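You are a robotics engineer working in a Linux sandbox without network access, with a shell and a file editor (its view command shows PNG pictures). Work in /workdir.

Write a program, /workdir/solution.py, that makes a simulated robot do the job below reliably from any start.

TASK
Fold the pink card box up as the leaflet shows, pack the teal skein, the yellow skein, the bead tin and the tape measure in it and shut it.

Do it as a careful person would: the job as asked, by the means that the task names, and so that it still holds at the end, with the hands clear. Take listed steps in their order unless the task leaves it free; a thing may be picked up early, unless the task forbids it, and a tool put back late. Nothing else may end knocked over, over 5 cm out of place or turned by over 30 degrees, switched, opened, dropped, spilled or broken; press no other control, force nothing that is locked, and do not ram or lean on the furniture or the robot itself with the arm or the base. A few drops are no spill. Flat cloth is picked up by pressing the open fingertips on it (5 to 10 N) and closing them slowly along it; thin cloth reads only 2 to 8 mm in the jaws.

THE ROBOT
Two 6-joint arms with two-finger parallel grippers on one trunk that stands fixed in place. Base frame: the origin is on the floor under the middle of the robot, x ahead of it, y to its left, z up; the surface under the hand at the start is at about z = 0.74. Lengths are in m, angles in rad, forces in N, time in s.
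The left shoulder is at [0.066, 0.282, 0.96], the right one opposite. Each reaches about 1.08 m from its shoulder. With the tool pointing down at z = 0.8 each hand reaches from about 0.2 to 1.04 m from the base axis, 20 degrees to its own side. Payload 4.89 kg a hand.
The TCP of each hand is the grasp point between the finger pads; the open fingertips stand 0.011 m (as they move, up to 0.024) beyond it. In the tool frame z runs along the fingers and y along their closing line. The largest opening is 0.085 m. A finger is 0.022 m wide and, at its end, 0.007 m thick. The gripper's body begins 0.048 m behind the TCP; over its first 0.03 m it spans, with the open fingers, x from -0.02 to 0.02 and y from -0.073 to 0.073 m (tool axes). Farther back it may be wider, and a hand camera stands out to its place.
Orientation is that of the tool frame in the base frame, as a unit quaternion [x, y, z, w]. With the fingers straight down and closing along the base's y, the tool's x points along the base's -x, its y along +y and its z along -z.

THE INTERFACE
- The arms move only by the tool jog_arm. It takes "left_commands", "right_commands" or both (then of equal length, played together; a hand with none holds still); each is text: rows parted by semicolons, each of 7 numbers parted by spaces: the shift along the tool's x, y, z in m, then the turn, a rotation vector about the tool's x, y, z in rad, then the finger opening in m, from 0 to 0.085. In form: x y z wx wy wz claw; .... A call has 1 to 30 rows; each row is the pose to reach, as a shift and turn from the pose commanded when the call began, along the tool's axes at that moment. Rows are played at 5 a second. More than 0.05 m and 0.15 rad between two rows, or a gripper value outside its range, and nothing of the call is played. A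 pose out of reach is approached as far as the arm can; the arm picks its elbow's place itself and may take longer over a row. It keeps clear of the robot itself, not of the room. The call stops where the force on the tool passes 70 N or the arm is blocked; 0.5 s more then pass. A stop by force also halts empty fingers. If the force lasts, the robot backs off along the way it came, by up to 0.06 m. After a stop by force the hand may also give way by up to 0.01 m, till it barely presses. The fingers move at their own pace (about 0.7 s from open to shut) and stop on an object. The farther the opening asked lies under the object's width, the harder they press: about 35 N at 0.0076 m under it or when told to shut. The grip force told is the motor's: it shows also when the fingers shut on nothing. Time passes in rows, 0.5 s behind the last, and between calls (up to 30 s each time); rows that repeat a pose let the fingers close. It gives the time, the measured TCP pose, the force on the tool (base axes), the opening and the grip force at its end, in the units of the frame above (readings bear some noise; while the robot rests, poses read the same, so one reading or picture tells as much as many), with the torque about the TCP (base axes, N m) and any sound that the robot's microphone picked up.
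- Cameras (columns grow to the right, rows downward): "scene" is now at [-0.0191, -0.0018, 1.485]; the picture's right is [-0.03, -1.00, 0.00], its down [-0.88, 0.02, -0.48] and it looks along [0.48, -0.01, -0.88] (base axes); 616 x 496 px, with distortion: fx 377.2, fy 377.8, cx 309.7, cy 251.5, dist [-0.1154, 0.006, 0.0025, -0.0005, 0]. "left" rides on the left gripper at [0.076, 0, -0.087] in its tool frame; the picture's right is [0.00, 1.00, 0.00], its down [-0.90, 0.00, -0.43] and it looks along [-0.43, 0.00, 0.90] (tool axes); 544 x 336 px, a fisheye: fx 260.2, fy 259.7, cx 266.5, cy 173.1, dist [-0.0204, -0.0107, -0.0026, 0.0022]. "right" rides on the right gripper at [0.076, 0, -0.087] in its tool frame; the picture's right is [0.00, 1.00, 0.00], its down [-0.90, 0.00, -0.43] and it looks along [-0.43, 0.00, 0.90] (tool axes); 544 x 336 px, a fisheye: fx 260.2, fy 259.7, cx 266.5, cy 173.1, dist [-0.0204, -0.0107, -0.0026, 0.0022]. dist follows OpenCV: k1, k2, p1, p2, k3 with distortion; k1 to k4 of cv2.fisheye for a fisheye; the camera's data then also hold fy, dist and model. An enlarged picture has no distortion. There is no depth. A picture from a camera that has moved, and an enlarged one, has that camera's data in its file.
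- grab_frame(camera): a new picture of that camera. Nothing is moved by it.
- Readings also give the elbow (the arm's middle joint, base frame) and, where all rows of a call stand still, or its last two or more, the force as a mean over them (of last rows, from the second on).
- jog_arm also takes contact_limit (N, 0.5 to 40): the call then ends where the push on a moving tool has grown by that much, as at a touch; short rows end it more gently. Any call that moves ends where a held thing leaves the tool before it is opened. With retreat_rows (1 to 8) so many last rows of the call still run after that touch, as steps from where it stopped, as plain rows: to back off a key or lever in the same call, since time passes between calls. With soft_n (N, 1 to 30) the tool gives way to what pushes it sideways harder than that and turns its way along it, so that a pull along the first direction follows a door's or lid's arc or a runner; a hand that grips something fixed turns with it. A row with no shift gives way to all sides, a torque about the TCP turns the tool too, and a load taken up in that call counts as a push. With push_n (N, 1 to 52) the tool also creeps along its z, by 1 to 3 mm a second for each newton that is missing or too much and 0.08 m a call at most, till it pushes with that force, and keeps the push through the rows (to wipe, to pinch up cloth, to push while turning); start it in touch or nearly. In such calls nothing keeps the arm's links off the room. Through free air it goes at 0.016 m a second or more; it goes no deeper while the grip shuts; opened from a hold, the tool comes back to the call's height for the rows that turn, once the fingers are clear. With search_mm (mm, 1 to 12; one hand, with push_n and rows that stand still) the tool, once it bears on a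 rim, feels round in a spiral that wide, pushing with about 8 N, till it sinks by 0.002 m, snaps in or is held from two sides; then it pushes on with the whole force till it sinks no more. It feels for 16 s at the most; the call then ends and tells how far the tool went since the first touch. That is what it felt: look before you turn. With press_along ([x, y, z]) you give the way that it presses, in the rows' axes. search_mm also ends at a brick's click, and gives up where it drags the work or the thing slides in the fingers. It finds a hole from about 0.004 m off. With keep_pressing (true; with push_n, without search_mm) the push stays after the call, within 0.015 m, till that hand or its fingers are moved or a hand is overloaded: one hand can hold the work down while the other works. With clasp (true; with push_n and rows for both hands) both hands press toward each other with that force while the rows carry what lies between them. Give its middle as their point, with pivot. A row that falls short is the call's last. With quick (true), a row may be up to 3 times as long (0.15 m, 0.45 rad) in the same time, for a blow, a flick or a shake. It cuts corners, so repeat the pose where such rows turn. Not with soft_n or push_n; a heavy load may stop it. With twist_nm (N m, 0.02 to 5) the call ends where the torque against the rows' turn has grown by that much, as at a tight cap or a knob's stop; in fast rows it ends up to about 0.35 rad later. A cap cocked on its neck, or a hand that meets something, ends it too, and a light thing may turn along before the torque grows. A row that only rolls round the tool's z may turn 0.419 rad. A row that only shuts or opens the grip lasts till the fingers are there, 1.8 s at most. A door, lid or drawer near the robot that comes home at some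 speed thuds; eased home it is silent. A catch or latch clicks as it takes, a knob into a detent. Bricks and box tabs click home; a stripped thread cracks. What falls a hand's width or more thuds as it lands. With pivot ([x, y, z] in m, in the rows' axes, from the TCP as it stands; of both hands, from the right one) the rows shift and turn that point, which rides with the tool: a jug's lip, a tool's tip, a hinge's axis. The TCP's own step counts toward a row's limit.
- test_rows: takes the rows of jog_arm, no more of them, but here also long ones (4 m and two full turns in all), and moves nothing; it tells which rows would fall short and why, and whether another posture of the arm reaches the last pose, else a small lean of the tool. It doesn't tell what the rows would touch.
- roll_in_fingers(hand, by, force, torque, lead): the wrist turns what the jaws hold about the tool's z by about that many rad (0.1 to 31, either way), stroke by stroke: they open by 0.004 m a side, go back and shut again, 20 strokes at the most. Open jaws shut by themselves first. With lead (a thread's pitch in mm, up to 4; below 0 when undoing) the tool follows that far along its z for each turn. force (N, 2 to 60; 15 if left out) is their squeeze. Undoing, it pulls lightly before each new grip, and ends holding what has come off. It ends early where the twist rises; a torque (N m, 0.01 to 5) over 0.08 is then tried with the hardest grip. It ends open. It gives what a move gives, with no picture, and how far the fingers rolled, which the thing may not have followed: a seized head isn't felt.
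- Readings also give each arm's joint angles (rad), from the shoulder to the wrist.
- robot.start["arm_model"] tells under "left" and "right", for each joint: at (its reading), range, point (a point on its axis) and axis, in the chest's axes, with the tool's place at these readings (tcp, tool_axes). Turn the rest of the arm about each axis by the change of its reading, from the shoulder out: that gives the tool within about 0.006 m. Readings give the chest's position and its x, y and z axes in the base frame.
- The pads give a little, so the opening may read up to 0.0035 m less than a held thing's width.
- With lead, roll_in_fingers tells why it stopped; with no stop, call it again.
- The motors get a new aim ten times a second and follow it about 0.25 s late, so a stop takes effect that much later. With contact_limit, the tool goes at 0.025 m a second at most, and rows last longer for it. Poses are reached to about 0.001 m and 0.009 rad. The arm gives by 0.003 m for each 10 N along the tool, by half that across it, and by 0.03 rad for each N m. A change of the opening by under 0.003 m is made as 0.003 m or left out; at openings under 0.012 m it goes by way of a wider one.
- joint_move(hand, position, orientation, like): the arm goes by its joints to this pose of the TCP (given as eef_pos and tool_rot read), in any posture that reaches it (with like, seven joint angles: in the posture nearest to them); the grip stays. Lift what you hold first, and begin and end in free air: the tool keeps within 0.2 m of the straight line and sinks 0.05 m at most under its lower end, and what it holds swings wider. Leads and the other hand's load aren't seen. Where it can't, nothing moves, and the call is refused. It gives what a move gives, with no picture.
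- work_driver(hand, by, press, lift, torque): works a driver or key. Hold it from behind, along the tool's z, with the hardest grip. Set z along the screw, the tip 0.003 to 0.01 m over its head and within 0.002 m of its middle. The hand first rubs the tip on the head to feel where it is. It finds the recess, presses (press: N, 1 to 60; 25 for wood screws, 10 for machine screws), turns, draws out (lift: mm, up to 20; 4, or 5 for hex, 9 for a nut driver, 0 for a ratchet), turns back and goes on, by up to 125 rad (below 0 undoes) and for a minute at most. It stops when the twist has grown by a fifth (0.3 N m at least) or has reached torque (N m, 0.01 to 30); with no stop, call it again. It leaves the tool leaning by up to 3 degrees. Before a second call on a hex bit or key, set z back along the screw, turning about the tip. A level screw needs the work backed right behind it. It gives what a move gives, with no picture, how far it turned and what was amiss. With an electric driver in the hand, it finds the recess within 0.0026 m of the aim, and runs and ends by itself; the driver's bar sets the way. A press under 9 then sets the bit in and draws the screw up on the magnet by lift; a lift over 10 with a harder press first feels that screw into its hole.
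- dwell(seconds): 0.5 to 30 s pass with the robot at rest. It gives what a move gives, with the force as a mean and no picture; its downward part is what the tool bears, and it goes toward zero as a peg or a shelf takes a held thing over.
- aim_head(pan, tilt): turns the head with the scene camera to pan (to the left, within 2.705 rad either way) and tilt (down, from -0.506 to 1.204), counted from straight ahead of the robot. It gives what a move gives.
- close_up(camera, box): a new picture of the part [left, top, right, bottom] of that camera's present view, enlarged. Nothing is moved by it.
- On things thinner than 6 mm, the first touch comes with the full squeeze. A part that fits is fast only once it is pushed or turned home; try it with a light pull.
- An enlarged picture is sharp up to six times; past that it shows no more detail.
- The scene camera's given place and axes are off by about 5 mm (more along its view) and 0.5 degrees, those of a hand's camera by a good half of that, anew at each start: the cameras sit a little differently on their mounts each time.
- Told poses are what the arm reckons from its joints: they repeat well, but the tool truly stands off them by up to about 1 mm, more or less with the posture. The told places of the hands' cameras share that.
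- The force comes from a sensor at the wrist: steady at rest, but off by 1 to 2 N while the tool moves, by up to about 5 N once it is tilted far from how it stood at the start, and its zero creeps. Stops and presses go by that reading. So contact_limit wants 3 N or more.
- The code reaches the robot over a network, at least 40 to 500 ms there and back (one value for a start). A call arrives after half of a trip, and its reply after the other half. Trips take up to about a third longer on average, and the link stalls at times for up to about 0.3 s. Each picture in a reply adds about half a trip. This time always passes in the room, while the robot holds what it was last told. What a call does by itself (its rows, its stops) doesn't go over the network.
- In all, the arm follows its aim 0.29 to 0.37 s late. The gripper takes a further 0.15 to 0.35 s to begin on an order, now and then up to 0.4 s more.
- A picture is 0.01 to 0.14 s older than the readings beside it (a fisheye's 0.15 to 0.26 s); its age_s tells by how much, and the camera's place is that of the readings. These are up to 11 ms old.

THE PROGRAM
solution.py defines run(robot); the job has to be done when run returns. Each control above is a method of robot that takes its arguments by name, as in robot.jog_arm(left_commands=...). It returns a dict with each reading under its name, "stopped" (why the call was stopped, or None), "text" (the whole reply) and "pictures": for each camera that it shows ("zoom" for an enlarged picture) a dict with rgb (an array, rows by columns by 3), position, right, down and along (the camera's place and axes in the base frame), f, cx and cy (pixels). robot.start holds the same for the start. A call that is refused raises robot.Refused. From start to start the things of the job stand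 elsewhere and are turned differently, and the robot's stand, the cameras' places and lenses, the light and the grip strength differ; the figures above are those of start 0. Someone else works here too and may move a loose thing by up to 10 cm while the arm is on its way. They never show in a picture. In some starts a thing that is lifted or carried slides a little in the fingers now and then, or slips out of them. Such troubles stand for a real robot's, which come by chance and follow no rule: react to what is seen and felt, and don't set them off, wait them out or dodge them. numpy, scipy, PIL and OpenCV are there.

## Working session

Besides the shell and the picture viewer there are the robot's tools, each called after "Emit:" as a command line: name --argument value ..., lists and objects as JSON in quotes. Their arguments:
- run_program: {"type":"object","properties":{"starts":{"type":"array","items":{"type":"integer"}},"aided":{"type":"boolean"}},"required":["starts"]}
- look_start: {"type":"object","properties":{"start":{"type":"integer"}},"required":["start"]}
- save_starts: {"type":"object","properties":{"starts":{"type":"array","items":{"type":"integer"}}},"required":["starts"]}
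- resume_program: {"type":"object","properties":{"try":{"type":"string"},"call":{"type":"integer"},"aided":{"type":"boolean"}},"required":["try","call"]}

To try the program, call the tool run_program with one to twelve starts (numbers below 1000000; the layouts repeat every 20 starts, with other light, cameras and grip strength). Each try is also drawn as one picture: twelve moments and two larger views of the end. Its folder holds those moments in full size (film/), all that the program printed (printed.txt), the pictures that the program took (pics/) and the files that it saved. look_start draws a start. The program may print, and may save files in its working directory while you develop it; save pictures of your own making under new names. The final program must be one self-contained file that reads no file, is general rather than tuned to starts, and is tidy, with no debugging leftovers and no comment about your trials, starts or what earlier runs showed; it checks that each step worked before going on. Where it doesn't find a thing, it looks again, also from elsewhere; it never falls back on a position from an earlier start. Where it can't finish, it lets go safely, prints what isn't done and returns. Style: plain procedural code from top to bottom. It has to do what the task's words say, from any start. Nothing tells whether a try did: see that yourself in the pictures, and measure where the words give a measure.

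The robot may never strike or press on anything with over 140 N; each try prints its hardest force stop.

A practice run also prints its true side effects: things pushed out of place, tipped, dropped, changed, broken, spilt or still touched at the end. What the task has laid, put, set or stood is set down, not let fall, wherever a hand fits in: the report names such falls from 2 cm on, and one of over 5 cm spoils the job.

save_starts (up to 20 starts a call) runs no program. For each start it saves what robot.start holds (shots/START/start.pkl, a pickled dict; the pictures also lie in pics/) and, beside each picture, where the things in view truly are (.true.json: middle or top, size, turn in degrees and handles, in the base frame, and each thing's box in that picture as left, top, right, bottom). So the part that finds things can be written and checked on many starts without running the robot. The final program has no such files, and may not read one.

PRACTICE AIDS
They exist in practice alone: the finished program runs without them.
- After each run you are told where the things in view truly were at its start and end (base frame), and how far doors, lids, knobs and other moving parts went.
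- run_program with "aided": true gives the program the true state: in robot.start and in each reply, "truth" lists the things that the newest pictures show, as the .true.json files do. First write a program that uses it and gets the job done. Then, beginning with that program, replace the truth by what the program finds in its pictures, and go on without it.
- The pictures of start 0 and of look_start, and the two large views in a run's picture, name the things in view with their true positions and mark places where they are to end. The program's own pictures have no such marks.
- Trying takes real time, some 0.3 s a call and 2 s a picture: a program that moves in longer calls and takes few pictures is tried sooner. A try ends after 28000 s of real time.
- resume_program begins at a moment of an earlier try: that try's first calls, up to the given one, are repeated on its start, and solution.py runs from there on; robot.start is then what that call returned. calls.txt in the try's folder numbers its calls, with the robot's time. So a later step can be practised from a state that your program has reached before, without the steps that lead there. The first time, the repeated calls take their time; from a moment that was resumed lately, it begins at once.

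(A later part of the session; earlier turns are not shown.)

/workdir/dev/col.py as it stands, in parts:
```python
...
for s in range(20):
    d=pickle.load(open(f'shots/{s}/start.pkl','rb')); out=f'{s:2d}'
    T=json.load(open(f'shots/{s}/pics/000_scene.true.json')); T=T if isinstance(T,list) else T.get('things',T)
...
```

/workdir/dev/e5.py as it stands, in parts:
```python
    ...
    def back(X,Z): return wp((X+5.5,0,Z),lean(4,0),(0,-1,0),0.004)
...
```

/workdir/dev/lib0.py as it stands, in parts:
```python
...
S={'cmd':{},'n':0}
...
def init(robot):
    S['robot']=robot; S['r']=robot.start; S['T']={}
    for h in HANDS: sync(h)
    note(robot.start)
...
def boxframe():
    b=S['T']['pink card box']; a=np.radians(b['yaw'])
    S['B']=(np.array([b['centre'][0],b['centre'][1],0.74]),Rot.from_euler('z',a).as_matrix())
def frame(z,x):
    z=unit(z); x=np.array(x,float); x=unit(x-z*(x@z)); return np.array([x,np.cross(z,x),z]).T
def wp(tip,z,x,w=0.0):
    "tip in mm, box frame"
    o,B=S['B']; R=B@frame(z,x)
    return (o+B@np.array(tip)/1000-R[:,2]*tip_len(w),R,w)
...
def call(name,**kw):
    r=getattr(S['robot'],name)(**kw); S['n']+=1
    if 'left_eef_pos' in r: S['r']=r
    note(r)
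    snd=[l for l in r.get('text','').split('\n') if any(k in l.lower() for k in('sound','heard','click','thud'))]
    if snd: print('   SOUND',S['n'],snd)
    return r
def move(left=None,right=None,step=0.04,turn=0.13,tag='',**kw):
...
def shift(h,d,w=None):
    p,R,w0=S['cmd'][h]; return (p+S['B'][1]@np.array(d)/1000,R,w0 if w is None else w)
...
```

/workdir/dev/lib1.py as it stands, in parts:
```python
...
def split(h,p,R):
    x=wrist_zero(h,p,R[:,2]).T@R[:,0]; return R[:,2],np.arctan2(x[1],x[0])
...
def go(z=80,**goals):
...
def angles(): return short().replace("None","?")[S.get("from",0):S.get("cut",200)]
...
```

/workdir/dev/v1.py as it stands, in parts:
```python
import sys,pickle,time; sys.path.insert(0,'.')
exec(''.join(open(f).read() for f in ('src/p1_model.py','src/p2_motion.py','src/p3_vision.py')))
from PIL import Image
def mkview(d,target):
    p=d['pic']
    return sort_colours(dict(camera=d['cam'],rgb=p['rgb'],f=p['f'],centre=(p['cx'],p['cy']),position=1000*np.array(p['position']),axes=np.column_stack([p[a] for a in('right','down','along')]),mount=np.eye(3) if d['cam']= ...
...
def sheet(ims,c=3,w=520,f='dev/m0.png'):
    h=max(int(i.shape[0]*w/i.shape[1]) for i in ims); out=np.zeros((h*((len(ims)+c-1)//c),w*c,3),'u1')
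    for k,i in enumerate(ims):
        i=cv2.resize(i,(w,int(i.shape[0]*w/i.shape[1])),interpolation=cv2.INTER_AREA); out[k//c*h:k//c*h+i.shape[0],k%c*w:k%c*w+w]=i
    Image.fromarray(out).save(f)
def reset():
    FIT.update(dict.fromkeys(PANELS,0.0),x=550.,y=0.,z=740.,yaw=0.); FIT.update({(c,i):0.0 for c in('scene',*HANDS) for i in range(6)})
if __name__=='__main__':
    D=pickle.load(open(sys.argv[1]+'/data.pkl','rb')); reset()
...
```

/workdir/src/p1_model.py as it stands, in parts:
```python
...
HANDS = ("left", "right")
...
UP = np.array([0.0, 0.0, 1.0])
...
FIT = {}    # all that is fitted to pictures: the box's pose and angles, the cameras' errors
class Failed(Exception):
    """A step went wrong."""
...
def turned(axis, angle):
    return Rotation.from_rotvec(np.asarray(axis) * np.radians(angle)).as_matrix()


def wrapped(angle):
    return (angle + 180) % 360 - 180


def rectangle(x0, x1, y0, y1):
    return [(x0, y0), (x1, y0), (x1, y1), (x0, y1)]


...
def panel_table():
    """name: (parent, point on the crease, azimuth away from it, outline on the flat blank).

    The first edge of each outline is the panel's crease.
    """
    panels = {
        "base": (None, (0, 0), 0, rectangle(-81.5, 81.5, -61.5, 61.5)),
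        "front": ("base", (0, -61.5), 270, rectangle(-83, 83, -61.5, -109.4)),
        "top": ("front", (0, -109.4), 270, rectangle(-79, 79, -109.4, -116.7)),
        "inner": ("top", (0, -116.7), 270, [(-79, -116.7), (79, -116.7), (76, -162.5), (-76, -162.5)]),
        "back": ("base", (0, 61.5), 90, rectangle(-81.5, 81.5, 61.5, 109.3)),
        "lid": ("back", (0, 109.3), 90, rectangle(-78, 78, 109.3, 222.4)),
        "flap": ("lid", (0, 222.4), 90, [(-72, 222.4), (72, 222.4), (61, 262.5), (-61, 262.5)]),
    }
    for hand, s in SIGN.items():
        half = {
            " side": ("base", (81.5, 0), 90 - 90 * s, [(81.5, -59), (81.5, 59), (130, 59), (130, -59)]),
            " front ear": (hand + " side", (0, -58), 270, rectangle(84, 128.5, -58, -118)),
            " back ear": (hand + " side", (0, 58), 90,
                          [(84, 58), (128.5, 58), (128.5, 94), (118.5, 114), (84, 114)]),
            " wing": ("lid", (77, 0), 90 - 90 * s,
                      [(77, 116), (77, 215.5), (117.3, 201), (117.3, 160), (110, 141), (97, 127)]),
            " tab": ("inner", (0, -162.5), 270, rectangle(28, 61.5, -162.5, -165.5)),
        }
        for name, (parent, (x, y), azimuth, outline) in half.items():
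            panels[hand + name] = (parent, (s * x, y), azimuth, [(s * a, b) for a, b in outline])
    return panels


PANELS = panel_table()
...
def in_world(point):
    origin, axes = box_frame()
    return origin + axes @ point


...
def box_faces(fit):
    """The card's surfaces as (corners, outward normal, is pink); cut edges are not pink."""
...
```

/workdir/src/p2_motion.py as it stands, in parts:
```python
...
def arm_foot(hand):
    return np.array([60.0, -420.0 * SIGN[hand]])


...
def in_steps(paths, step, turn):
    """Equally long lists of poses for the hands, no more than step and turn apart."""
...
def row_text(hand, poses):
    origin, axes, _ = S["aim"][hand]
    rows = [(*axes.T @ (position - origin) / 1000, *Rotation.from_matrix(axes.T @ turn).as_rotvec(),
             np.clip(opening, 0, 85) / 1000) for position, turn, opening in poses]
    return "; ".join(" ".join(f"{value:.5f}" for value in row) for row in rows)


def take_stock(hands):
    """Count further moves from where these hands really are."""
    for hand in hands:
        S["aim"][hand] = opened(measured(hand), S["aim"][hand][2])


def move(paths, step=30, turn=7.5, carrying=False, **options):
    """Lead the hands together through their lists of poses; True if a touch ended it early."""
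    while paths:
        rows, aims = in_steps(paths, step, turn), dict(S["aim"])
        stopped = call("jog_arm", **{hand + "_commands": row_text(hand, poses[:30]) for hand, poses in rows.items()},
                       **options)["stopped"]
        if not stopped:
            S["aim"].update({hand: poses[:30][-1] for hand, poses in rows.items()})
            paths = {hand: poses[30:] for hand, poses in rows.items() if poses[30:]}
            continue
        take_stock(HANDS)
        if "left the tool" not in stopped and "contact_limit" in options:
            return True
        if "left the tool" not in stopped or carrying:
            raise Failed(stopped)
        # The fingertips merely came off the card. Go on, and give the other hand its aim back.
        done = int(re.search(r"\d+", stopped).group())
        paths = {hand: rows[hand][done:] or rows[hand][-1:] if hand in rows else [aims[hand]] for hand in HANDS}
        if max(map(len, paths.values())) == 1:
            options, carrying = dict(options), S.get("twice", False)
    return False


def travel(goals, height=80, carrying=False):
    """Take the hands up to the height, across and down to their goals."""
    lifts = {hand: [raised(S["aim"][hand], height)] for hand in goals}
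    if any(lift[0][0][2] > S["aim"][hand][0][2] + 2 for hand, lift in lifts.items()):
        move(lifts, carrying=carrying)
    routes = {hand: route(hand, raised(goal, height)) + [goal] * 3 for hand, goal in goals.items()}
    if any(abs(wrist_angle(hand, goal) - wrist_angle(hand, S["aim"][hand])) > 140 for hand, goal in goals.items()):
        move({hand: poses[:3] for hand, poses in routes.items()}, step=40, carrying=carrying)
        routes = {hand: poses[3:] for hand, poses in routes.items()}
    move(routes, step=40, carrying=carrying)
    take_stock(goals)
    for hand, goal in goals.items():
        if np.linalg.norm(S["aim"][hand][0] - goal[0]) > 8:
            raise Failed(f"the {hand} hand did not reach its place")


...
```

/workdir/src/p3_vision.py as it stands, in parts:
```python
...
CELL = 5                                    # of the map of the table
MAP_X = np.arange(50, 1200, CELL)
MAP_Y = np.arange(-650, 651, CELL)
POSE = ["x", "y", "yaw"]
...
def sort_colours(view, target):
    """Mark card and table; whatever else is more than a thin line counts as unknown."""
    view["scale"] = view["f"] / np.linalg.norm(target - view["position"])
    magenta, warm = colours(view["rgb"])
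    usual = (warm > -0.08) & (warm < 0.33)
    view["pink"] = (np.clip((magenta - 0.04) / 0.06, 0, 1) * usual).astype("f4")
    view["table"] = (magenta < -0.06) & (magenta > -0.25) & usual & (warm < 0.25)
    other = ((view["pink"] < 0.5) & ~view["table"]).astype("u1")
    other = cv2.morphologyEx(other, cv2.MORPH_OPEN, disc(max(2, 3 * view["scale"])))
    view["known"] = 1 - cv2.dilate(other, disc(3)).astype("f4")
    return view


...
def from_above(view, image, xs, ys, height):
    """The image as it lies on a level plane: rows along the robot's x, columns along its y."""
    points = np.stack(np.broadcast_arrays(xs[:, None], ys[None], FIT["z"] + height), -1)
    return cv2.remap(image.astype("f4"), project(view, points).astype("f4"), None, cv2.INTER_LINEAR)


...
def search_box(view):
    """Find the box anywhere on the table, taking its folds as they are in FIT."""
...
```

View /workdir/dev/top.png

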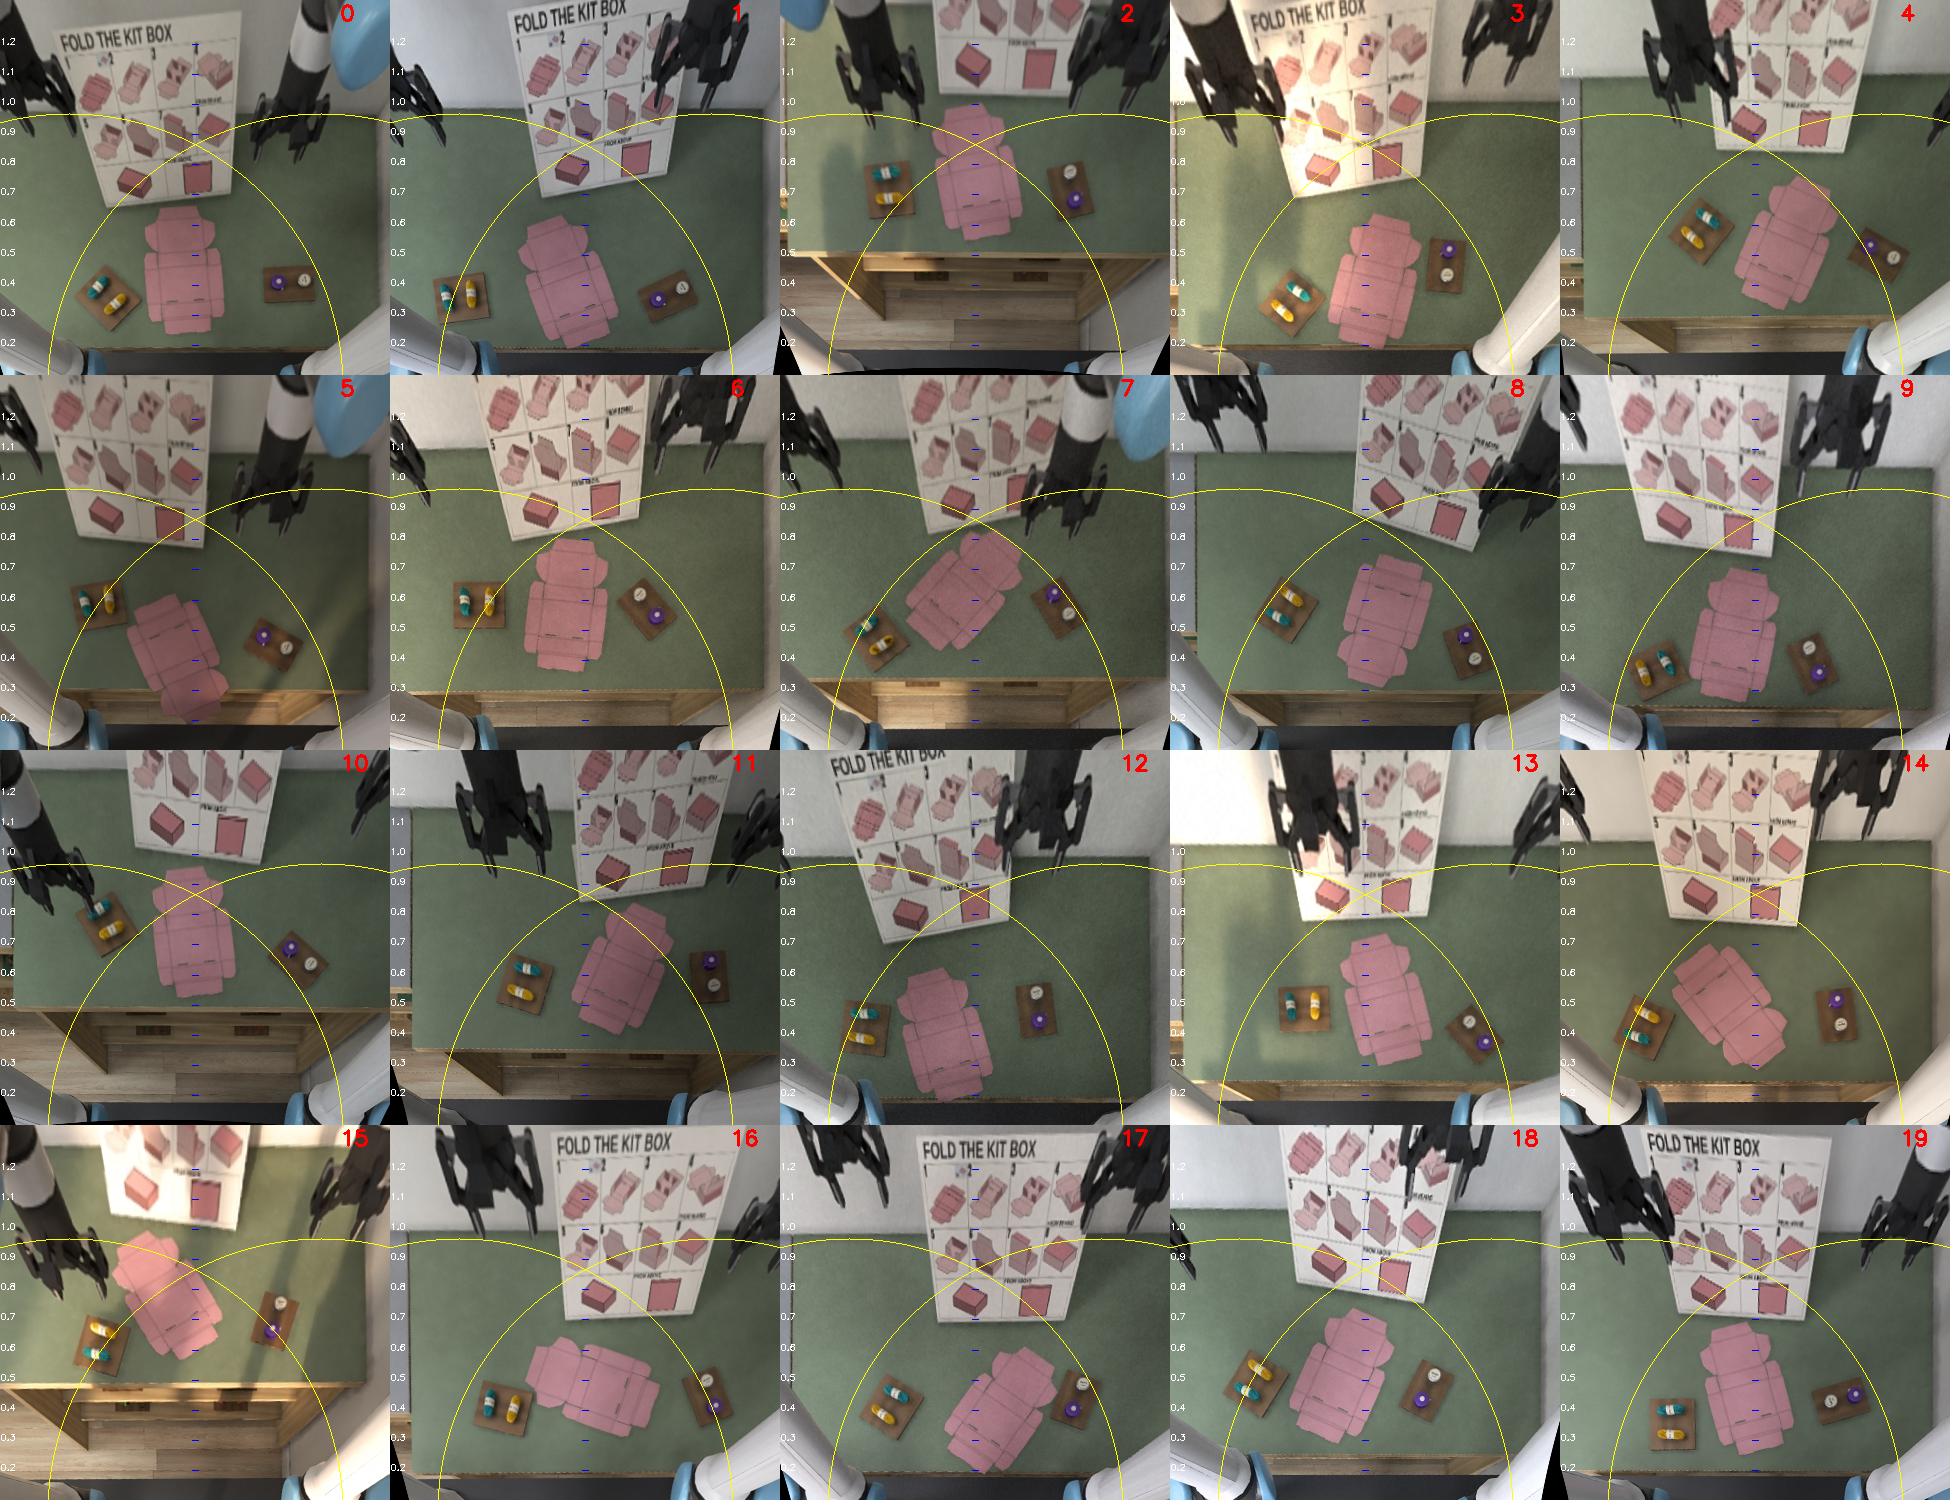

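```bash
cd /workdir; grep -n -i "drag" dev/e*.py | head; cat dev/e1.py | head -40; grep -i -h "drag" runs/*/printed.txt | head -20; python3 - <<'E'
import json
for s in (5,8,14,16):
    T=json.load(open(f'shots/{s}/pics/000_scene.true.json'))
    T=T if isinstance(T,list) else T.get('things',T)
    print(s,[(t['name'],t['centre'],t.get('yaw')) for t in T if t['name'] in('pink card box',)], sorted(set(t['name'] for t in T if 'pink' not in t['name'])))
E
```

```text
def run(robot):
    init(robot); boxframe()
    zl=lean(35,180); xl=(0,-1,0)
    t0=time.time()
    r=move(left=wp((-30,0,60),zl,xl),right=wp((160,0,60),lean(0,0),(0,-1,0)))
    print(time.time()-t0, list(r), list(r['pictures']), r['text'])
    r=move(right=wp((160,0,8),lean(0,0),(0,-1,0)))
    r=move(right=wp((160,0,-6),lean(0,0),(0,-1,0)),step=0.001,contact_limit=4); print(r['text'])
    r=move(right=shift('right',(0,0,-1)));r=move(right=shift('right',(0,0,-1)));r=move(right=shift('right',(0,0,-1)))
    r=move(right=[wp((160,0,12),lean(0,0),(0,-1,0)),wp((110,0,12),lean(0,0),(0,-1,0))])
    r=move(right=wp((110,0,-6),lean(0,0),(0,-1,0)),step=0.001,contact_limit=4)
    r=move(right=shift('right',(0,0,-1)));r=move(right=shift('right',(0,0,-1)));r=move(right=shift('right',(0,0,-1)))
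    r=move(right=wp((110,0,20),lean(0,0),(0,-1,0)))
    zr=lean(15,0); xr=(0,-1,0)
    move(left=wp((-30,0,14),zl,xl),right=wp((150,0,10),zr,xr))
    r=move(left=[shift('left',(0,0,-5))]*6,push_n=20,keep_pressing=True); print(r['text'])
    snap('held')
    move(right=wp((145,0,2.5),zr,xr))
    r=move(right=wp((130,0,2.5),zr,xr),step=0.001,contact_limit=5)
    snap('touch',(100,0,10),50)
    p=tipnow('right'); x0=p[0]-1.0
    for a in (5,10,20,30,45,60,75,90):
        t=np.radians(a)
        move(right=wp((x0-48.5*(1-np.cos(t)),0,2.5+48.5*np.sin(t)*(1 if a<50 else 0)+(34 if a>=50 else 0)),zr,xr),step=0.002,tag=str(a))
        if a in(10,30,60,90): snap(f'a{a}',(100,0,10),50)
    move(right=wp((150,0,60),zr,xr),step=0.01)
    snap('rel',(100,0,10),50)
    call('dwell',seconds=10)
    snap('rel2',(100,0,10),50)
    print(time.time()-t0)
5 [('pink card box', [0.438, 0.074, 0.741], 114.0)] ['bead tin', 'box leaflet', 'notions board', 'skein', 'skein board', 'tape measure']
8 [('pink card box', [0.573, -0.075, 0.741], 73.0)] ['bead tin', 'notions board', 'skein', 'skein board', 'tape measure']
14 [('pink card box', [0.527, 0.11, 0.741], 128.0)] ['bead tin', 'box leaflet', 'notions board', 'skein', 'skein board', 'tape measure']
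16 [('pink card box', [0.465, -0.08, 0.741], -20.0)] ['bead tin', 'box leaflet', 'notions board', 'skein', 'tape measure']
```

```bash
cd /workdir; cat > dev/e25.py <<'E'
def run(robot):
    init(robot); boxframe(); S['scene']=robot.start['pictures']['scene']
    def where(tag):
        r=call('close_up',camera='scene',box=[150,100,450,450]); b=S['T']['pink card box']; print(tag,b['centre'],b['yaw'],b['tilt'],angles())
    move(right=shift('right',(0,0,30)))
    go(z=200,right=(np.array([.47,-.33,1.05]),frame((0,0,-1),(-1,0,0)),0.05))
    h='left'
    for F,d,turn in ((10,(0.09,-0.04),0),(10,(0,0),60),(25,(0,0),60)):
        boxframe(); where('before')
        cands=[wp((0,10,12),(0,0,-1),(0,c,0),0.085) for c in(1,-1)]
        g=min(cands,key=lambda g:abs(np.degrees(split(h,g[0],g[1])[1])-turn/2))
        go(z=60,**{h:g})
        move(**{h:[shift(h,(0,0,-8)),shift(h,(0,0,-9-F/2.6))]},step=0.004,tag='pressed')
        p,R,w=S['cmd'][h]
        move(**{h:(p+[d[0],d[1],0],Rot.from_euler('z',turn,degrees=True).as_matrix()@R,w)},step=0.012,turn=0.08,tag='dragged')
        print(S['r'][h+'_ft_torque'])
        move(**{h:shift(h,(0,0,120))}); where(f'after {F} {d} {turn}')
E
cat dev/lib0.py dev/lib1.py dev/e25.py > solution.py
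```

```text
(no output)
```

Emit:
run_program --starts '[5]' --aided true

```text
start 5: the program ran to its end; ended at 40 s after 20 calls; force stops 0; side effects: none; picture: runs/038_start5/film.png
truly, at the start (base frame, m): pink card box middle [0.438, 0.074, 0.741], turned 114.0 degrees; skein middle [0.569, 0.364, 0.757], turned -165.0 degrees; pink card box inside top [0.437, 0.073, 0.743], turned 114.0 degrees; skein middle [0.584, 0.285, 0.757], turned -174.0 degrees; bead tin middle [0.425, -0.298, 0.756], turned 159.0 degrees; tape measure middle [0.463, -0.225, 0.754], turned -179.0 degrees; skein board middle [0.576, 0.324, 0.743], turned -170.0 degrees; pink card box left side middle [0.481, -0.023, 0.741], turned to -0.0 degrees (shut 90.0, open 0.0); notions board middle [0.446, -0.262, 0.743], turned 151.0 degrees; pink card box left front ear middle [0.561, 0.013, 0.741], turned to -0.0 degrees (shut 90.0, open 0.0); pink card box left back ear middle [0.403, -0.057, 0.741], turned to 0.0 degrees (shut 90.0, open 0.0); box leaflet middle [0.885, 0.176, 0.873], turned -95.0 degrees; pink card box left lid wing middle [0.322, -0.081, 0.741], turned to 0.0 degrees (shut 90.0, open 0.0); pink card box front wall middle [0.517, 0.108, 0.741], turned to -0.0 degrees (shut 90.0, open 0.0); pink card box back wall middle [0.36, 0.039, 0.741], turned to 0.0 degrees (shut 90.0, open 0.0); pink card box wall top middle [0.542, 0.12, 0.741], turned to 0.0 degrees (shut 90.0, open 0.0)
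truly, at the end (base frame, m): pink card box middle [0.505, 0.037, 0.742], turned 113.0 degrees; skein middle [0.569, 0.364, 0.757], turned -165.0 degrees; pink card box inside top [0.504, 0.037, 0.743], turned 113.0 degrees; skein middle [0.584, 0.285, 0.757], turned -174.0 degrees; bead tin middle [0.425, -0.298, 0.756], turned 159.0 degrees; tape measure middle [0.463, -0.225, 0.754], turned -179.0 degrees; pink card box back wall middle [0.426, 0.004, 0.742], turned to 0.0 degrees (shut 90.0, open 0.0); pink card box front wall middle [0.584, 0.071, 0.742], turned to 0.0 degrees (shut 90.0, open 0.0); pink card box right side middle [0.464, 0.135, 0.742], turned to 0.0 degrees (shut 90.0, open 0.0); pink card box left side middle [0.547, -0.06, 0.742], turned to 0.1 degrees (shut 90.0, open 0.0); pink card box wall top middle [0.61, 0.081, 0.742], turned to 0.0 degrees (shut 90.0, open 0.0); pink card box right back ear middle [0.386, 0.101, 0.742], turned to 0.0 degrees (shut 90.0, open 0.0); pink card box left back ear middle [0.468, -0.093, 0.742], turned to 0.1 degrees (shut 90.0, open 0.0); pink card box right front ear middle [0.545, 0.169, 0.742], turned to 0.0 degrees (shut 90.0, open 0.0); pink card box left front ear middle [0.627, -0.026, 0.742], turned to 0.0 degrees (shut 90.0, open 0.0); pink card box inner wall middle [0.634, 0.092, 0.742], turned to 0.0 degrees (shut 90.0, open 0.0)
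truly, parts that move: pink card box left side turns from 90 (shut) to 0 (open) degrees: -0 at the start, -0 to 0.1 on the way, 0.1 at the end; pink card box left front ear turns from 90 (shut) to 0 (open) degrees: -0 at the start, -0 to -0 on the way, 0 at the end; pink card box left back ear turns from 90 (shut) to 0 (open) degrees: 0 at the start, 0 to 0.1 on the way, 0.1 at the end; pink card box left lid wing turns from 90 (shut) to 0 (open) degrees: 0 at the start, 0 to 0 on the way, 0 at the end; pink card box front wall turns from 90 (shut) to 0 (open) degrees: -0 at the start, -0 to -0 on the way, 0 at the end; pink card box back wall turns from 90 (shut) to 0 (open) degrees: 0 at the start, 0 to 0 on the way, 0 at the end; pink card box wall top turns from 90 (shut) to 0 (open) degrees: 0 at the start, 0 to 0 on the way, 0 at the end; pink card box right front ear turns from 90 (shut) to 0 (open) degrees: -0 at the start, -0 to -0 on the way, 0 at the end
before [0.438, 0.074, 0.741] 114.0 0 front -0.0 top 0.0 inner 0.0 sides -0.0 ? fears -0.0 -0.0 bears 0.0 ? back 0.0 lid ? flap ? wings 0.0 ?
5 pressed l(-0.7 9.5 2.7) F(2.5 0.7 8.5) w86 
6 dragged l(-72.9 -55.7 2.4) F(3.0 2.3 8.1) w86 
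[0.22, 0.08, 0.06]
after 10 (0.09, -0.04) 0 [0.51, 0.044, 0.742] 111.0 0 front 0.0 top 0.0 inner 0.0 sides 0.1 0.0 fears 0.0 0.0 bears 0.1 0.0 back -0.0 lid ? flap ? wings 0.0 ?
before [0.51, 0.044, 0.742] 111.0 0 front 0.0 top 0.0 inner 0.0 sides 0.1 0.0 fears 0.0 0.0 bears 0.1 0.0 back -0.0 lid ? flap ? wings 0.0 ?
11 pressed l(-0.0 10.2 2.5) F(2.8 1.4 9.8) w86 
12 dragged l(0.2 9.6 2.4) F(1.0 -0.6 7.4) w86 
[0.01, -0.03, -0.16]
after 10 (0, 0) 60 [0.506, 0.039, 0.742] 113.0 0 front 0.0 top 0.0 inner 0.0 sides 0.1 0.0 fears 0.0 0.0 bears 0.1 0.0 back 0.0 lid ? flap ? wings 0.0 ?
before [0.506, 0.039, 0.742] 113.0 0 front 0.0 top 0.0 inner 0.0 sides 0.1 0.0 fears 0.0 0.0 bears 0.1 0.0 back 0.0 lid ? flap ? wings 0.0 ?
17 pressed l(-0.4 9.8 2.4) F(5.3 2.7 23.0) w86 
18 dragged l(-1.0 8.9 -0.2) F(1.6 -1.0 12.7) w88 
[-0.08, 0.15, -0.28]
after 25 (0, 0) 60 [0.505, 0.037, 0.742] 113.0 0 front 0.0 top 0.0 inner 0.0 sides 0.1 0.0 fears 0.0 0.0 bears 0.1 0.0 back 0.0 lid ? flap ? wings 0.0 ?
```

```bash
cd /workdir
python3 - <<'E'
import json
for s in range(20):
    T=json.load(open(f'shots/{s}/pics/000_scene.true.json'))
    T=T if isinstance(T,list) else T.get('things',T)
    d={t['name']:t for t in T}
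    l=d.get('box leaflet'); print(s,d['pink card box']['centre'], l and {k:l[k] for k in l if k not in('name','box')})
print(d['tape measure'],d['bead tin'],d['skein'])
E
cat runs/022*/printed.txt | cut -c1-150 | tail -32; cat runs/023*/printed.txt | cut -c1-150
```

```text
0 [0.408, 0.028, 0.741] {'centre': [0.786, 0.09, 0.873], 'size': [0.42, 0.193, 0.265], 'yaw': -83.0, 'tilt': 0, 'foot_top_z': [0.74, 1.005]}
1 [0.369, 0.051, 0.741] {'centre': [0.826, -0.038, 0.873], 'size': [0.42, 0.193, 0.265], 'yaw': -79.0, 'tilt': 0, 'foot_top_z': [0.74, 1.005]}
2 [0.706, -0.011, 0.741] None
3 [0.356, -0.029, 0.741] {'centre': [0.805, 0.038, 0.873], 'size': [0.42, 0.193, 0.265], 'yaw': -80.0, 'tilt': 0, 'foot_top_z': [0.74, 1.005]}
4 [0.493, -0.094, 0.741] None
5 [0.438, 0.074, 0.741] {'centre': [0.885, 0.176, 0.873], 'size': [0.42, 0.193, 0.265], 'yaw': -95.0, 'tilt': 0, 'foot_top_z': [0.74, 1.005]}
6 [0.526, 0.064, 0.741] None
7 [0.604, 0.063, 0.741] None
8 [0.573, -0.075, 0.741] None
9 [0.433, 0.076, 0.741] None
10 [0.696, 0.009, 0.741] None
11 [0.572, -0.121, 0.741] None
12 [0.355, 0.087, 0.741] None
13 [0.472, -0.077, 0.741] None
14 [0.527, 0.11, 0.741] {'centre': [0.867, 0.066, 0.873], 'size': [0.42, 0.193, 0.265], 'yaw': -94.0, 'tilt': 0, 'foot_top_z': [0.74, 1.005]}
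15 [0.748, 0.062, 0.741] None
16 [0.465, -0.08, 0.741] {'centre': [0.802, -0.153, 0.873], 'size': [0.42, 0.193, 0.265], 'yaw': -87.0, 'tilt': 0, 'foot_top_z': [0.74, 1.005]}
17 [0.363, -0.061, 0.741] {'centre': [0.791, -0.082, 0.873], 'size': [0.42, 0.193, 0.265], 'yaw': -89.0, 'tilt': 0, 'foot_top_z': [0.74, 1.005]}
18 [0.459, 0.089, 0.741] {'centre': [0.866, -0.003, 0.873], 'size': [0.42, 0.193, 0.265], 'yaw': -99.0, 'tilt': 0, 'foot_top_z': [0.74, 1.005]}
19 [0.423, 0.029, 0.741] None
{'name': 'tape measure', 'centre': [0.441, -0.315, 0.754], 'size': [0.053, 0.047, 0.017], 'yaw': 47.0, 'tilt': 0, 'foot_top_z': [0.746, 0.763], 'box': [397, 264, 418, 282]} {'name': 'bead tin', 'centre': [0.415, -0.236, 0.756], 'size': [0.042, 0.042, 0.02], 'yaw': 25.0, 'tilt': 0, 'foot_top_z': [0.746, 0.766], 'box': [371, 276, 389, 293]} {'name': 'skein', 'centre': [0.309, 0.284, 0.757], 'size': [0.086, 0.03, 0.023], 'yaw': 87.0, 'tilt': 0, 'foot_top_z': [0.746, 0.769], 'box': [141, 344, 182, 361]}
5 top 52 l(-57.6 -56.5 61.5) F(0.1 -5.7 29.9) w0 | r(-0.0 -52.3 19.6) F(-0.4 0.1 -0.4) w19 
   grip 0.6
   snap r [0.526, 0.065, 0.742] -96.0 0 front 90.5 top 39.6 inner 120.8 sides 87.2 87.2 
7  l(-58.0 -54.0 59.2) F(-0.8 -2.9 6.4) w0 stopped in row 4 (right hand): the held thing left the tool; the comma
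8 top 46 l(-57.9 -55.0 57.4) F(0.5 -3.6 38.6) w0 | r(-0.0 -52.6 19.8) F(-0.3 -0.5 -0.6) w19 
   grip 0.3
   snap r [0.526, 0.065, 0.742] -96.0 0 front 89.5 top 83.5 inner 80.6 sides 88.9 88.9 f
10 w 15 l(-57.9 -55.5 57.2) F(0.0 -5.1 38.1) w0 | r(-0.2 -52.9 17.2) F(2.5 6.2 8.1) w19 
   grip 19.6
   snap r [0.526, 0.065, 0.741] -96.0 0 front 88.8 top 86.0 inner 77.9 sides 88.9 88.9 f
12 w 12 l(-58.0 -55.9 57.5) F(-0.1 -6.3 38.6) w0 | r(-0.2 -53.6 17.2) F(1.2 8.5 7.4) w18 
   grip 24.9
   snap r [0.526, 0.065, 0.741] -96.0 0 front 88.6 top 84.0 inner 81.3 sides 88.8 88.8 f
14 w 9 l(-58.0 -56.0 58.0) F(-0.0 -6.5 40.0) w0 | r(0.0 -54.6 17.4) F(1.8 7.3 9.7) w16 
   grip 42.5
   snap r [0.526, 0.065, 0.741] -97.0 0 front 88.8 top 78.3 inner 90.3 sides 88.4 88.4 f
16 w 6 l(-58.1 -55.8 58.0) F(-0.3 -6.8 40.9) w0 | r(0.0 -55.0 17.3) F(0.3 10.4 9.3) w16 
   grip 43.2
   snap r [0.526, 0.065, 0.741] -97.0 0 front 88.9 top 76.6 inner 93.2 sides 88.4 88.4 f
18 top 43 l(-58.1 -55.7 57.9) F(1.0 -8.7 47.7) w0 | r(0.0 -55.1 17.3) F(-0.0 10.7 9.1) w15 
   grip 42.6
   snap r [0.526, 0.065, 0.741] -97.0 0 front 88.9 top 76.4 inner 93.5 sides 88.4 88.4 f
20 top 40 l(-58.2 -55.8 57.8) F(0.7 -7.5 55.8) w0 | r(-0.3 -55.1 17.3) F(-0.1 10.9 8.9) w15 
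   grip 42.2
   snap r [0.526, 0.065, 0.741] -97.0 0 front 88.9 top 76.3 inner 93.6 sides 88.4 88.4 f
22 open l(-58.2 -55.6 57.7) F(0.9 -7.3 55.9) w0 | r(-0.3 -54.7 17.6) F(-1.0 -0.3 -0.4) w30 
   grip 0.0
   snap r [0.526, 0.065, 0.742] -97.0 0 front 88.9 top 77.5 inner 92.0 sides 88.4 88.4 f
24 off l(-57.7 -57.7 78.3) F(-0.9 -1.0 1.2) w0 | r(-0.3 -54.1 17.3) F(-0.5 -0.3 0.5) w30 
   grip 0.2
   snap r [0.522, 0.065, 0.742] -97.0 0 front 87.8 top 60.6 inner 90.5 sides 87.3 87.3 f
3 eased l(-59.0 -56.0 59.4) F(-1.3 -0.5 3.6) w0 | r(-1.0 -52.4 19.7) F(0.1 -2.0 0.6) w19 
   grip 1.9
   snap r [0.527, 0.065, 0.742] -96.0 0 front 88.5 top 70.3 inner 91.9 sides 87.9 87.9 f
5  r(-0.1 -56.0 14.2) F(-0.3 0.2 0.1) w14 stopped in row 7 (right hand): the held thing left the tool; the comma
6 w 13 l(-58.7 -56.3 59.5) F(-1.4 -1.0 2.3) w0 | r(-0.1 -56.0 14.2) F(-0.4 0.1 0.1) w14 
   grip 0.8
   snap r [0.526, 0.065, 0.742] -96.0 0 front 89.4 top 68.8 inner 104.5 sides 88.1 88.1 
8 w 9 l(-58.8 -56.3 59.4) F(-1.7 -0.8 1.9) w0 | r(0.4 -58.3 14.0) F(-0.1 -0.5 -0.4) w9 
   grip 6.2
   snap r [0.526, 0.065, 0.742] -96.0 0 front 90.0 top 69.4 inner 110.6 sides 88.3 88.3 
10 top 54 l(-58.8 -55.6 58.8) F(-1.0 -4.2 16.3) w0 | r(0.3 -58.2 14.0) F(-0.4 1.3 -0.2) w9 
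   grip 5.9
   snap r [0.526, 0.065, 0.742] -96.0 0 front 90.5 top 70.1 inner 109.9 sides 88.4 88.4 
   SOUND 12 ['heard: click, click']
12 top 50 l(-59.0 -55.1 57.9) F(-0.3 -5.4 26.2) w0 | r(0.3 -58.2 14.0) F(-0.5 1.9 -0.2) w10 
   grip 7.3
   snap r [0.525, 0.065, 0.742] -96.0 0 front 90.5 top 79.4 inner 101.0 sides 88.8 88.8 
14 top 46 l(-59.1 -55.0 57.7) F(-0.1 -8.5 37.0) w0 | r(0.3 -58.2 14.0) F(-1.5 2.5 -0.3) w10 
   grip 7.0
   snap r [0.525, 0.065, 0.742] -96.0 0 front 90.5 top 80.0 inner 100.4 sides 88.8 88.8 
16 top 42 l(-59.0 -54.6 57.0) F(0.1 -7.6 47.2) w0 | r(0.3 -58.2 14.0) F(-1.4 2.7 -0.6) w10 
   grip 6.9
   snap r [0.525, 0.065, 0.742] -96.0 0 front 90.5 top 85.4 inner 95.1 sides 89.0 89.0 f
18 top 39 l(-58.8 -54.8 56.5) F(0.5 -9.0 53.7) w0 | r(0.3 -58.2 14.0) F(-1.5 2.9 -0.5) w10 
   grip 7.0
   snap r [0.525, 0.065, 0.742] -96.0 0 front 90.5 top 90.1 inner 90.5 sides 89.2 89.2 f
20 top 36 l(-58.9 -54.5 56.0) F(0.5 -10.8 62.8) w0 | r(0.2 -58.3 14.0) F(-1.9 3.3 -0.3) w10 
   grip 7.2
   snap r [0.525, 0.065, 0.742] -96.0 0 front 90.5 top 93.5 inner 87.0 sides 89.6 89.6 f
22 open l(-58.9 -54.2 55.8) F(0.2 -9.9 62.1) w0 | r(-0.4 -58.8 15.0) F(-0.4 -0.4 -0.2) w30 
   grip 0.1
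   snap r [0.525, 0.065, 0.742] -96.0 0 front 90.6 top 94.1 inner 86.5 sides 89.7 89.7 f
24 off l(-58.6 -55.8 75.1) F(-0.9 -1.1 1.5) w0 | r(-0.3 -57.8 14.2) F(-0.3 -0.8 -0.6) w30 
   grip 0.2
   snap r [0.525, 0.065, 0.742] -96.0 0 front 89.4 top 92.4 inner 86.7 sides 89.7 89.7 f
```

```bash
cd /workdir; python3 - <<'E'
import re
p='src/p1_model.py'; s=open(p).read()
s=s.replace('''            " front ear": (hand + " side", (0, -58), 270, rectangle(84, 128.5, -58, -118)),
''','''            " front ear": (hand + " side", (0, -58), 270,
                           [(84, -58), (128.5, -58), (128.5, -98), (118.5, -118), (84, -118)]),
''').replace("(110, 141), (97, 127)]","(108.5, 142), (96, 128)]")
open(p,'w').write(s)
p='src/p2_motion.py'; s=open(p).read()
a=s.index('def move('); b=s.index('def travel(')
s=s[:a]+'''def move(paths, step=30, turn=7.5, carrying=False, **options):
    """Lead the hands together through their lists of poses; True if a touch ended it early."""
    for _ in range(20):
        rows, aims = in_steps(paths, step, turn), dict(S["aim"])
        stopped = call("jog_arm", **{hand + "_commands": row_text(hand, poses[:30]) for hand, poses in rows.items()},
                       **options)["stopped"]
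        if not stopped:
            S["aim"].update({hand: poses[:30][-1] for hand, poses in rows.items()})
            paths = {hand: poses[30:] for hand, poses in rows.items() if poses[30:]}
            if not paths:
                return False
            continue
        take_stock(HANDS)
        if "left the tool" not in stopped and "contact_limit" in options:
            return True
        if "left the tool" not in stopped or carrying:
            raise Failed(stopped)
        # The fingertips merely came off the card. Go on, and give the other hand its aim back.
        done = int(re.search(r"\\d+", stopped).group())
        paths = {hand: rows[hand][done:] or rows[hand][-1:] if hand in rows else [aims[hand]] for hand in HANDS}
    raise Failed("the arm keeps stopping")


'''+s[b:]
open(p,'w').write(s)
p='src/p3_vision.py'; s=open(p).read()
s=s.replace('''    usual = (warm > -0.08) & (warm < 0.33)
''','''    usual = (warm > -0.08) & (warm < 0.33)
    bright = cv2.GaussianBlur(view["rgb"], (0, 0), 0.8).max(2)
    usual &= bright > 0.4 * np.median(bright[usual & (abs(magenta + 0.13) < 0.07) | (magenta > 0.1)])
''')
open(p,'w').write(s)
E
cat > src/p4_place.py <<'E'


# ---------------------------------------------------------------- choosing where to work
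# A place is what a stage of the work needs round the box, in the box frame: bare table
# for the fingers, free room, the farthest wrist position and the nearest base position.

PLACES = {
    "tray": {"table": [rectangle(-170, 170, -33, 33), rectangle(-135, 135, -120, 120), rectangle(-30, 30, -193, 0)],
             "room": [], "wrist": 158, "nearest": 375},
    "lid": {"table": [rectangle(-157, 157, 155, 205), rectangle(-33, 33, -30, 303)],
            "room": [], "wrist": 325, "nearest": 310},
    "shut": {"table": [rectangle(-85, 85, -62, 62)],
             "room": [rectangle(-85, 85, 0, 235)], "wrist": 307, "nearest": 375},
}
REACH = 895     # of the wrist from the arm's foot, with the fingers pointing down
YAWS = np.arange(-180, 180, 5)


def chart_table(view):
    """Note the table's front edge and, for each cell, the distance to the nearest obstacle."""
    clear = from_above(view, view["table"] | (view["pink"] > 0.5), MAP_X, MAP_Y, 0) > 0.5
    S["edge"] = MAP_X[np.argmax(clear[:, abs(MAP_Y) < 450].mean(1) > 0.5)]
    clear[MAP_X < S["edge"] + 20] = True
    labels = ndimage.label(~ndimage.binary_opening(np.pad(~clear, 3, "edge"), np.ones((3, 3)))[3:-3, 3:-3])[0]
    clear = labels == np.bincount(labels[labels > 0]).argmax()
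    S["room"] = CELL * (ndimage.distance_transform_edt(clear) - ndimage.distance_transform_edt(~clear)).astype("f4")
    S["ends"] = MAP_Y[np.flatnonzero(clear[MAP_X > S["edge"] + 40].sum(0) > 20)[[0, -1]]]


def least_under(chart, outlines):
    """For each pose of the box (x and y in steps of two cells, yaw), the chart's least value on the outlines."""
    layers = []
    for yaw in YAWS:
        stencil = np.zeros((141, 141), "u1")
        for outline in outlines:
            cells = np.array(outline, float) @ turned(UP, yaw)[:2, :2].T / CELL + 70
            cv2.polylines(stencil, [np.round(cells[:, ::-1]).astype("i4")], True, 1)
        layers.append(cv2.erode(chart, stencil, borderType=cv2.BORDER_REPLICATE)[::2, ::2])
    return np.stack(layers, -1)


def footprint():
    """The outlines, in the box frame, of the panels that are low enough to meet something."""
    faces = box_faces({**FIT, "x": 0, "y": 0, "z": 0, "yaw": 0})
    return [corners[:, :2] for corners, _, _ in faces if corners[:, 2].min() < 30]


def plan_slide(place):
    """Poses (x, y, yaw) that take the box round the obstacles to the place; none if it is there."""
    x, y, yaw = np.meshgrid(MAP_X[::2], MAP_Y[::2], YAWS, indexing="ij")
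    needs, backward = PLACES[place], np.stack([-np.sin(np.radians(yaw)), np.cos(np.radians(yaw))])
    clearance = least_under(S["room"], footprint())
    wrist = np.stack([x, y]) + needs["wrist"] * backward
    margin = np.minimum.reduce([
        least_under(np.minimum(S["room"], (MAP_X[:, None] - S["edge"]).astype("f4")), needs["table"]),
        least_under(S["room"], needs["room"] + footprint()),
        REACH - np.hypot(wrist[0] - arm_foot("left")[0], arm_foot("left")[1] - abs(wrist[1])),
        x - needs["nearest"], 160 - abs(y), 50 - 4 * abs(wrapped(yaw + 90))])
    start = (abs(x[:, 0, 0] - FIT["x"]).argmin(), abs(y[0, :, 0] - FIT["y"]).argmin(),
             abs(wrapped(YAWS - FIT["yaw"])).argmin())
    if margin[start] >= min(5, margin.max() - 5):
        return []
    overhang = S["edge"] + 50 - (x + 40 * backward[0])
    toll = 1 + np.exp(np.minimum(np.maximum(20 - clearance, overhang), 90) / 6)
    index = np.arange(x.size).reshape(x.shape)
    pairs = np.hstack([np.stack([a.ravel(), b.ravel()]) for a, b in (
        (index[1:], index[:-1]), (index[:, 1:], index[:, :-1]), (index, np.roll(index, 1, 2)))])
    graph = sparse.csr_matrix((toll.ravel()[pairs].sum(0), pairs), (x.size, x.size))
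    costs, before = dijkstra(graph, directed=False, indices=index[start], return_predecessors=True)
    worth = np.minimum(margin, 25) - 0.2 * abs(wrapped(yaw + 90)) - 0.02 * abs(y)
    nodes = [(worth.ravel() - np.log1p(costs)).argmax()]
    while before[nodes[0]] >= 0:
        nodes.insert(0, before[nodes[0]])
    path = np.column_stack([x.ravel()[nodes], y.ravel()[nodes], yaw.ravel()[nodes]]).astype(float)
    S["debug"] = (margin.ravel()[nodes[-1]], clearance.ravel()[nodes].min(), clearance[start], margin[start])
    path[0] = [FIT[key] for key in POSE]
    path[:, 2] = np.unwrap(path[:, 2], period=360)
    path[1:-1] = ndimage.uniform_filter1d(path, 3, axis=0)[1:-1]
    return list(path[1:])
E
cat > dev/v2.py <<'E'
import sys,pickle,time,json,glob; sys.path.insert(0,'.')
exec(''.join(open(f).read() for f in sorted(glob.glob('src/p*.py'))))
exec(open('dev/v1.py').read().split("from PIL import Image")[1].split("if __name__")[0]); from PIL import Image
def start_view(s):
    p=pickle.load(open(f'shots/{s}/start.pkl','rb'))['pictures']['scene']
    K=np.array([[p['f'],0,p['cx']],[0,p['fy'],p['cy']],[0,0,1]]); K2=K.copy(); K2[0,0]=K2[1,1]=330
    q=dict(p,rgb=cv2.undistort(p['rgb'],K,np.array(p['dist']),None,K2),f=330)
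    return mkview(dict(pic=q,cam='scene'),np.array([550,0,740.]))
def draw(im,polys,pose,col):
    for o in polys:
        P=np.array(o,float)@turned(UP,pose[2])[:2,:2].T+pose[:2]
        cv2.polylines(im,[np.round(np.c_[(650-P[:,1])/2.5,(1200-P[:,0])/2.5]).astype('i4')],True,col)
if __name__=='__main__':
  ims=[]
  for s in (map(int,sys.argv[1:]) if sys.argv[1:] else range(20)):
    reset(); v=start_view(s); search_box(v); chart_table(v); t=time.time()
    im=from_above(v,v['rgb'],np.arange(1200,50,-2.5),np.arange(650,-650,-2.5),0).astype('u1')
    blk=cv2.resize((S['room']<0)[::-1,::-1].astype('u1'),im.shape[1::-1])>0; im[blk]=im[blk]//2+[0,0,90]
    room=[float(ndimage.map_coordinates(S['room'],((np.array([in_world(np.array([k*170,y,0]))[:2] for y in(-33,0,33)])-[50,-650])/5).T,order=1).min()) for k in(-1,1)]
    out=f"{s} e{S['edge']} ends{S['ends']} pose {np.round([FIT[k] for k in POSE])} sides {np.round(room)}"
    FIT['left side' if room[0]>room[1] else 'right side']=76
    for place,col,fold in (('tray',(255,255,0),{}),('lid',(0,255,255),{'left side':90,'right side':90,'front':90,'top':90,'inner':90,**{h+e:85 for h in HANDS for e in(' front ear',' back ear')}}),('shut',(255,0,0),{'back':37,'lid':6,'flap':56,'left wing':92,'right wing':92})):
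        FIT.update(fold); S['debug']=None; path=plan_slide(place)
        if path:
            for p in path[::5]: draw(im,[PANELS['base'][3]],p,(255,255,255))
            FIT.update(zip(POSE,path[-1]))
        draw(im,PLACES[place]['table'],np.array([FIT[k] for k in POSE]),col)
        out+=f" | {place} n{len(path)} {np.round(path[-1]) if path else ''} {np.round(S['debug']) if S['debug'] else ''}"
    print(out.replace('. ',' ').replace('.]',']'),round(time.time()-t,1)); cv2.putText(im,str(s),(5,25),0,0.9,(255,0,0),2); ims.append(im)
  sheet(ims,5,390)
E
python3 dev/v2.py
```

```text
0 e185 ends[-610  650] pose [403  37 -85] sides [-16 100] | tray n5 [400   0 -90] [ 20  20  20 -18] | lid n4 [360   0 -90] [ 25  25  25 -20] | shut n4 [400   0 -90] [ 25  96 105 -15] 4.8
1 e195 ends[-590  650] pose [366  45 -70] sides [109  55] | tray n12 [420  10 -85] [ 25  25  60 -30] | lid n6 [380   0 -90] [ 27  25  25 -18] | shut n0   4.5
2 e395 ends[-650  630] pose [724 -11 -79] sides [47 69] | tray n10 [700 -60 -95] [ 25  45  45 -15] | lid n15 [ 570  -50 -100] [   8   10   70 -124] | shut n0   4.8
3 e200 ends[-650  630] pose [ 364  -23 -104] sides [ 2 36] | tray n10 [430 -20 -90] [ 15  22  22 -35] | lid n3 [400 -20 -90] [ 25  35  35 -10] | shut n0   4.9
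4 e260 ends[-650  580] pose [ 496  -88 -114] sides [26 70] | tray n6 [500 -80 -90] [ 25  30  58 -50] | lid n0   | shut n0   4.1
5 e300 ends[-575  650] pose [442  72 113] sides [ 72 119] | tray n70 [510  10 270] [  10   10   22 -570] | lid n7 [450   0 270] [ 25  10  10 -38] | shut n0   2.7
6 e300 ends[-595  650] pose [533  65 -96] sides [32 28] | tray n0   | lid n8 [500  20 -90] [25 25 25 -5] | shut n0   2.1
7 e335 ends[-635  650] pose [ 600   65 -132] sides [ 88 140] | tray n19 [560 -10 -95] [  25   20   20 -110] | lid n7 [500 -10 -90] [ 27  25  25 -13] | shut n0   2.8
8 e265 ends[-650  565] pose [576 -74  74] sides [38 66] | tray n67 [490   0 -90] [  29   29   81 -610] | lid n0   | shut n0   3.4
9 e245 ends[-585  650] pose [ 435   75 -101] sides [17 12] | tray n7 [470  80 -85] [ 14  18  30 -16] | lid n15 [410   0 -90] [ 25  18  18 -20] | shut n0   4.7
10 e375 ends[-650  650] pose [694   4 -83] sides [37 82] | tray n0   | lid n21 [520 -20 -95] [  28    5    5 -136] | shut n0   2.7
11 e300 ends[-650  630] pose [ 578 -109 -114] sides [50 83] | tray n11 [550 -80 -90] [ 30  20  20 -50] | lid n9 [510 -30 -90] [27 38 38 -7] | shut n0   3.1
12 e195 ends[-585  650] pose [353  93 -74] sides [40 80] | tray n14 [420  50 -90] [ 30  38  38 -40] | lid n0   | shut n0   2.8
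13 e240 ends[-650  610] pose [472 -76 -76] sides [24 56] | tray n3 [470 -80 -90] [ 30  55  55 -10] | lid n0   | shut n0   2.7
14 e250 ends[-585  650] pose [529 110 128] sides [114  12] | tray n47 [470   0 270] [  25   18   32 -510] | lid n3 [440   0 270] [ 25  40  40 -10] | shut n0   3.5
15 e490 ends[-565  650] pose [742  73 -59] sides [ -2 139] | tray n17 [700  40 -90] [ 10  -5  -5 -70] | lid n21 [550 100 -90] [  19   10   10 -142] | shut n3 [570 110 -90] [20 35 45  0] 4.5
16 e195 ends[-650  590] pose [465 -68 -19] sides [184  70] | tray n26 [420 -40 -90] [  25   20   20 -230] | lid n9 [370   0 -90] [ 25  25  25 -25] | shut n3 [400   0 -90] [25 95 95 -5] 4.8
17 e195 ends[-650  610] pose [ 362  -62 -125] sides [84 92] | tray n17 [410 -10 -90] [ 20   5   5 -90] | lid n6 [360   0 -90] [ 30  25  25 -25] | shut n4 [400   0 -90] [ 25  95  96 -15] 3.4
18 e255 ends[-585  650] pose [ 469   93 -114] sides [ 1 40] | tray n8 [480  70 -90] [ 25  40  40 -50] | lid n0   | shut n0   2.7
19 e200 ends[-590  650] pose [426  20 -75] sides [12 43] | tray n8 [420   0 -90] [ 25  10  10 -10] | lid n5 [370   0 -90] [ 30  25  25 -25] | shut n3 [400   0 -90] [ 25 110 110  -5] 3.8
```

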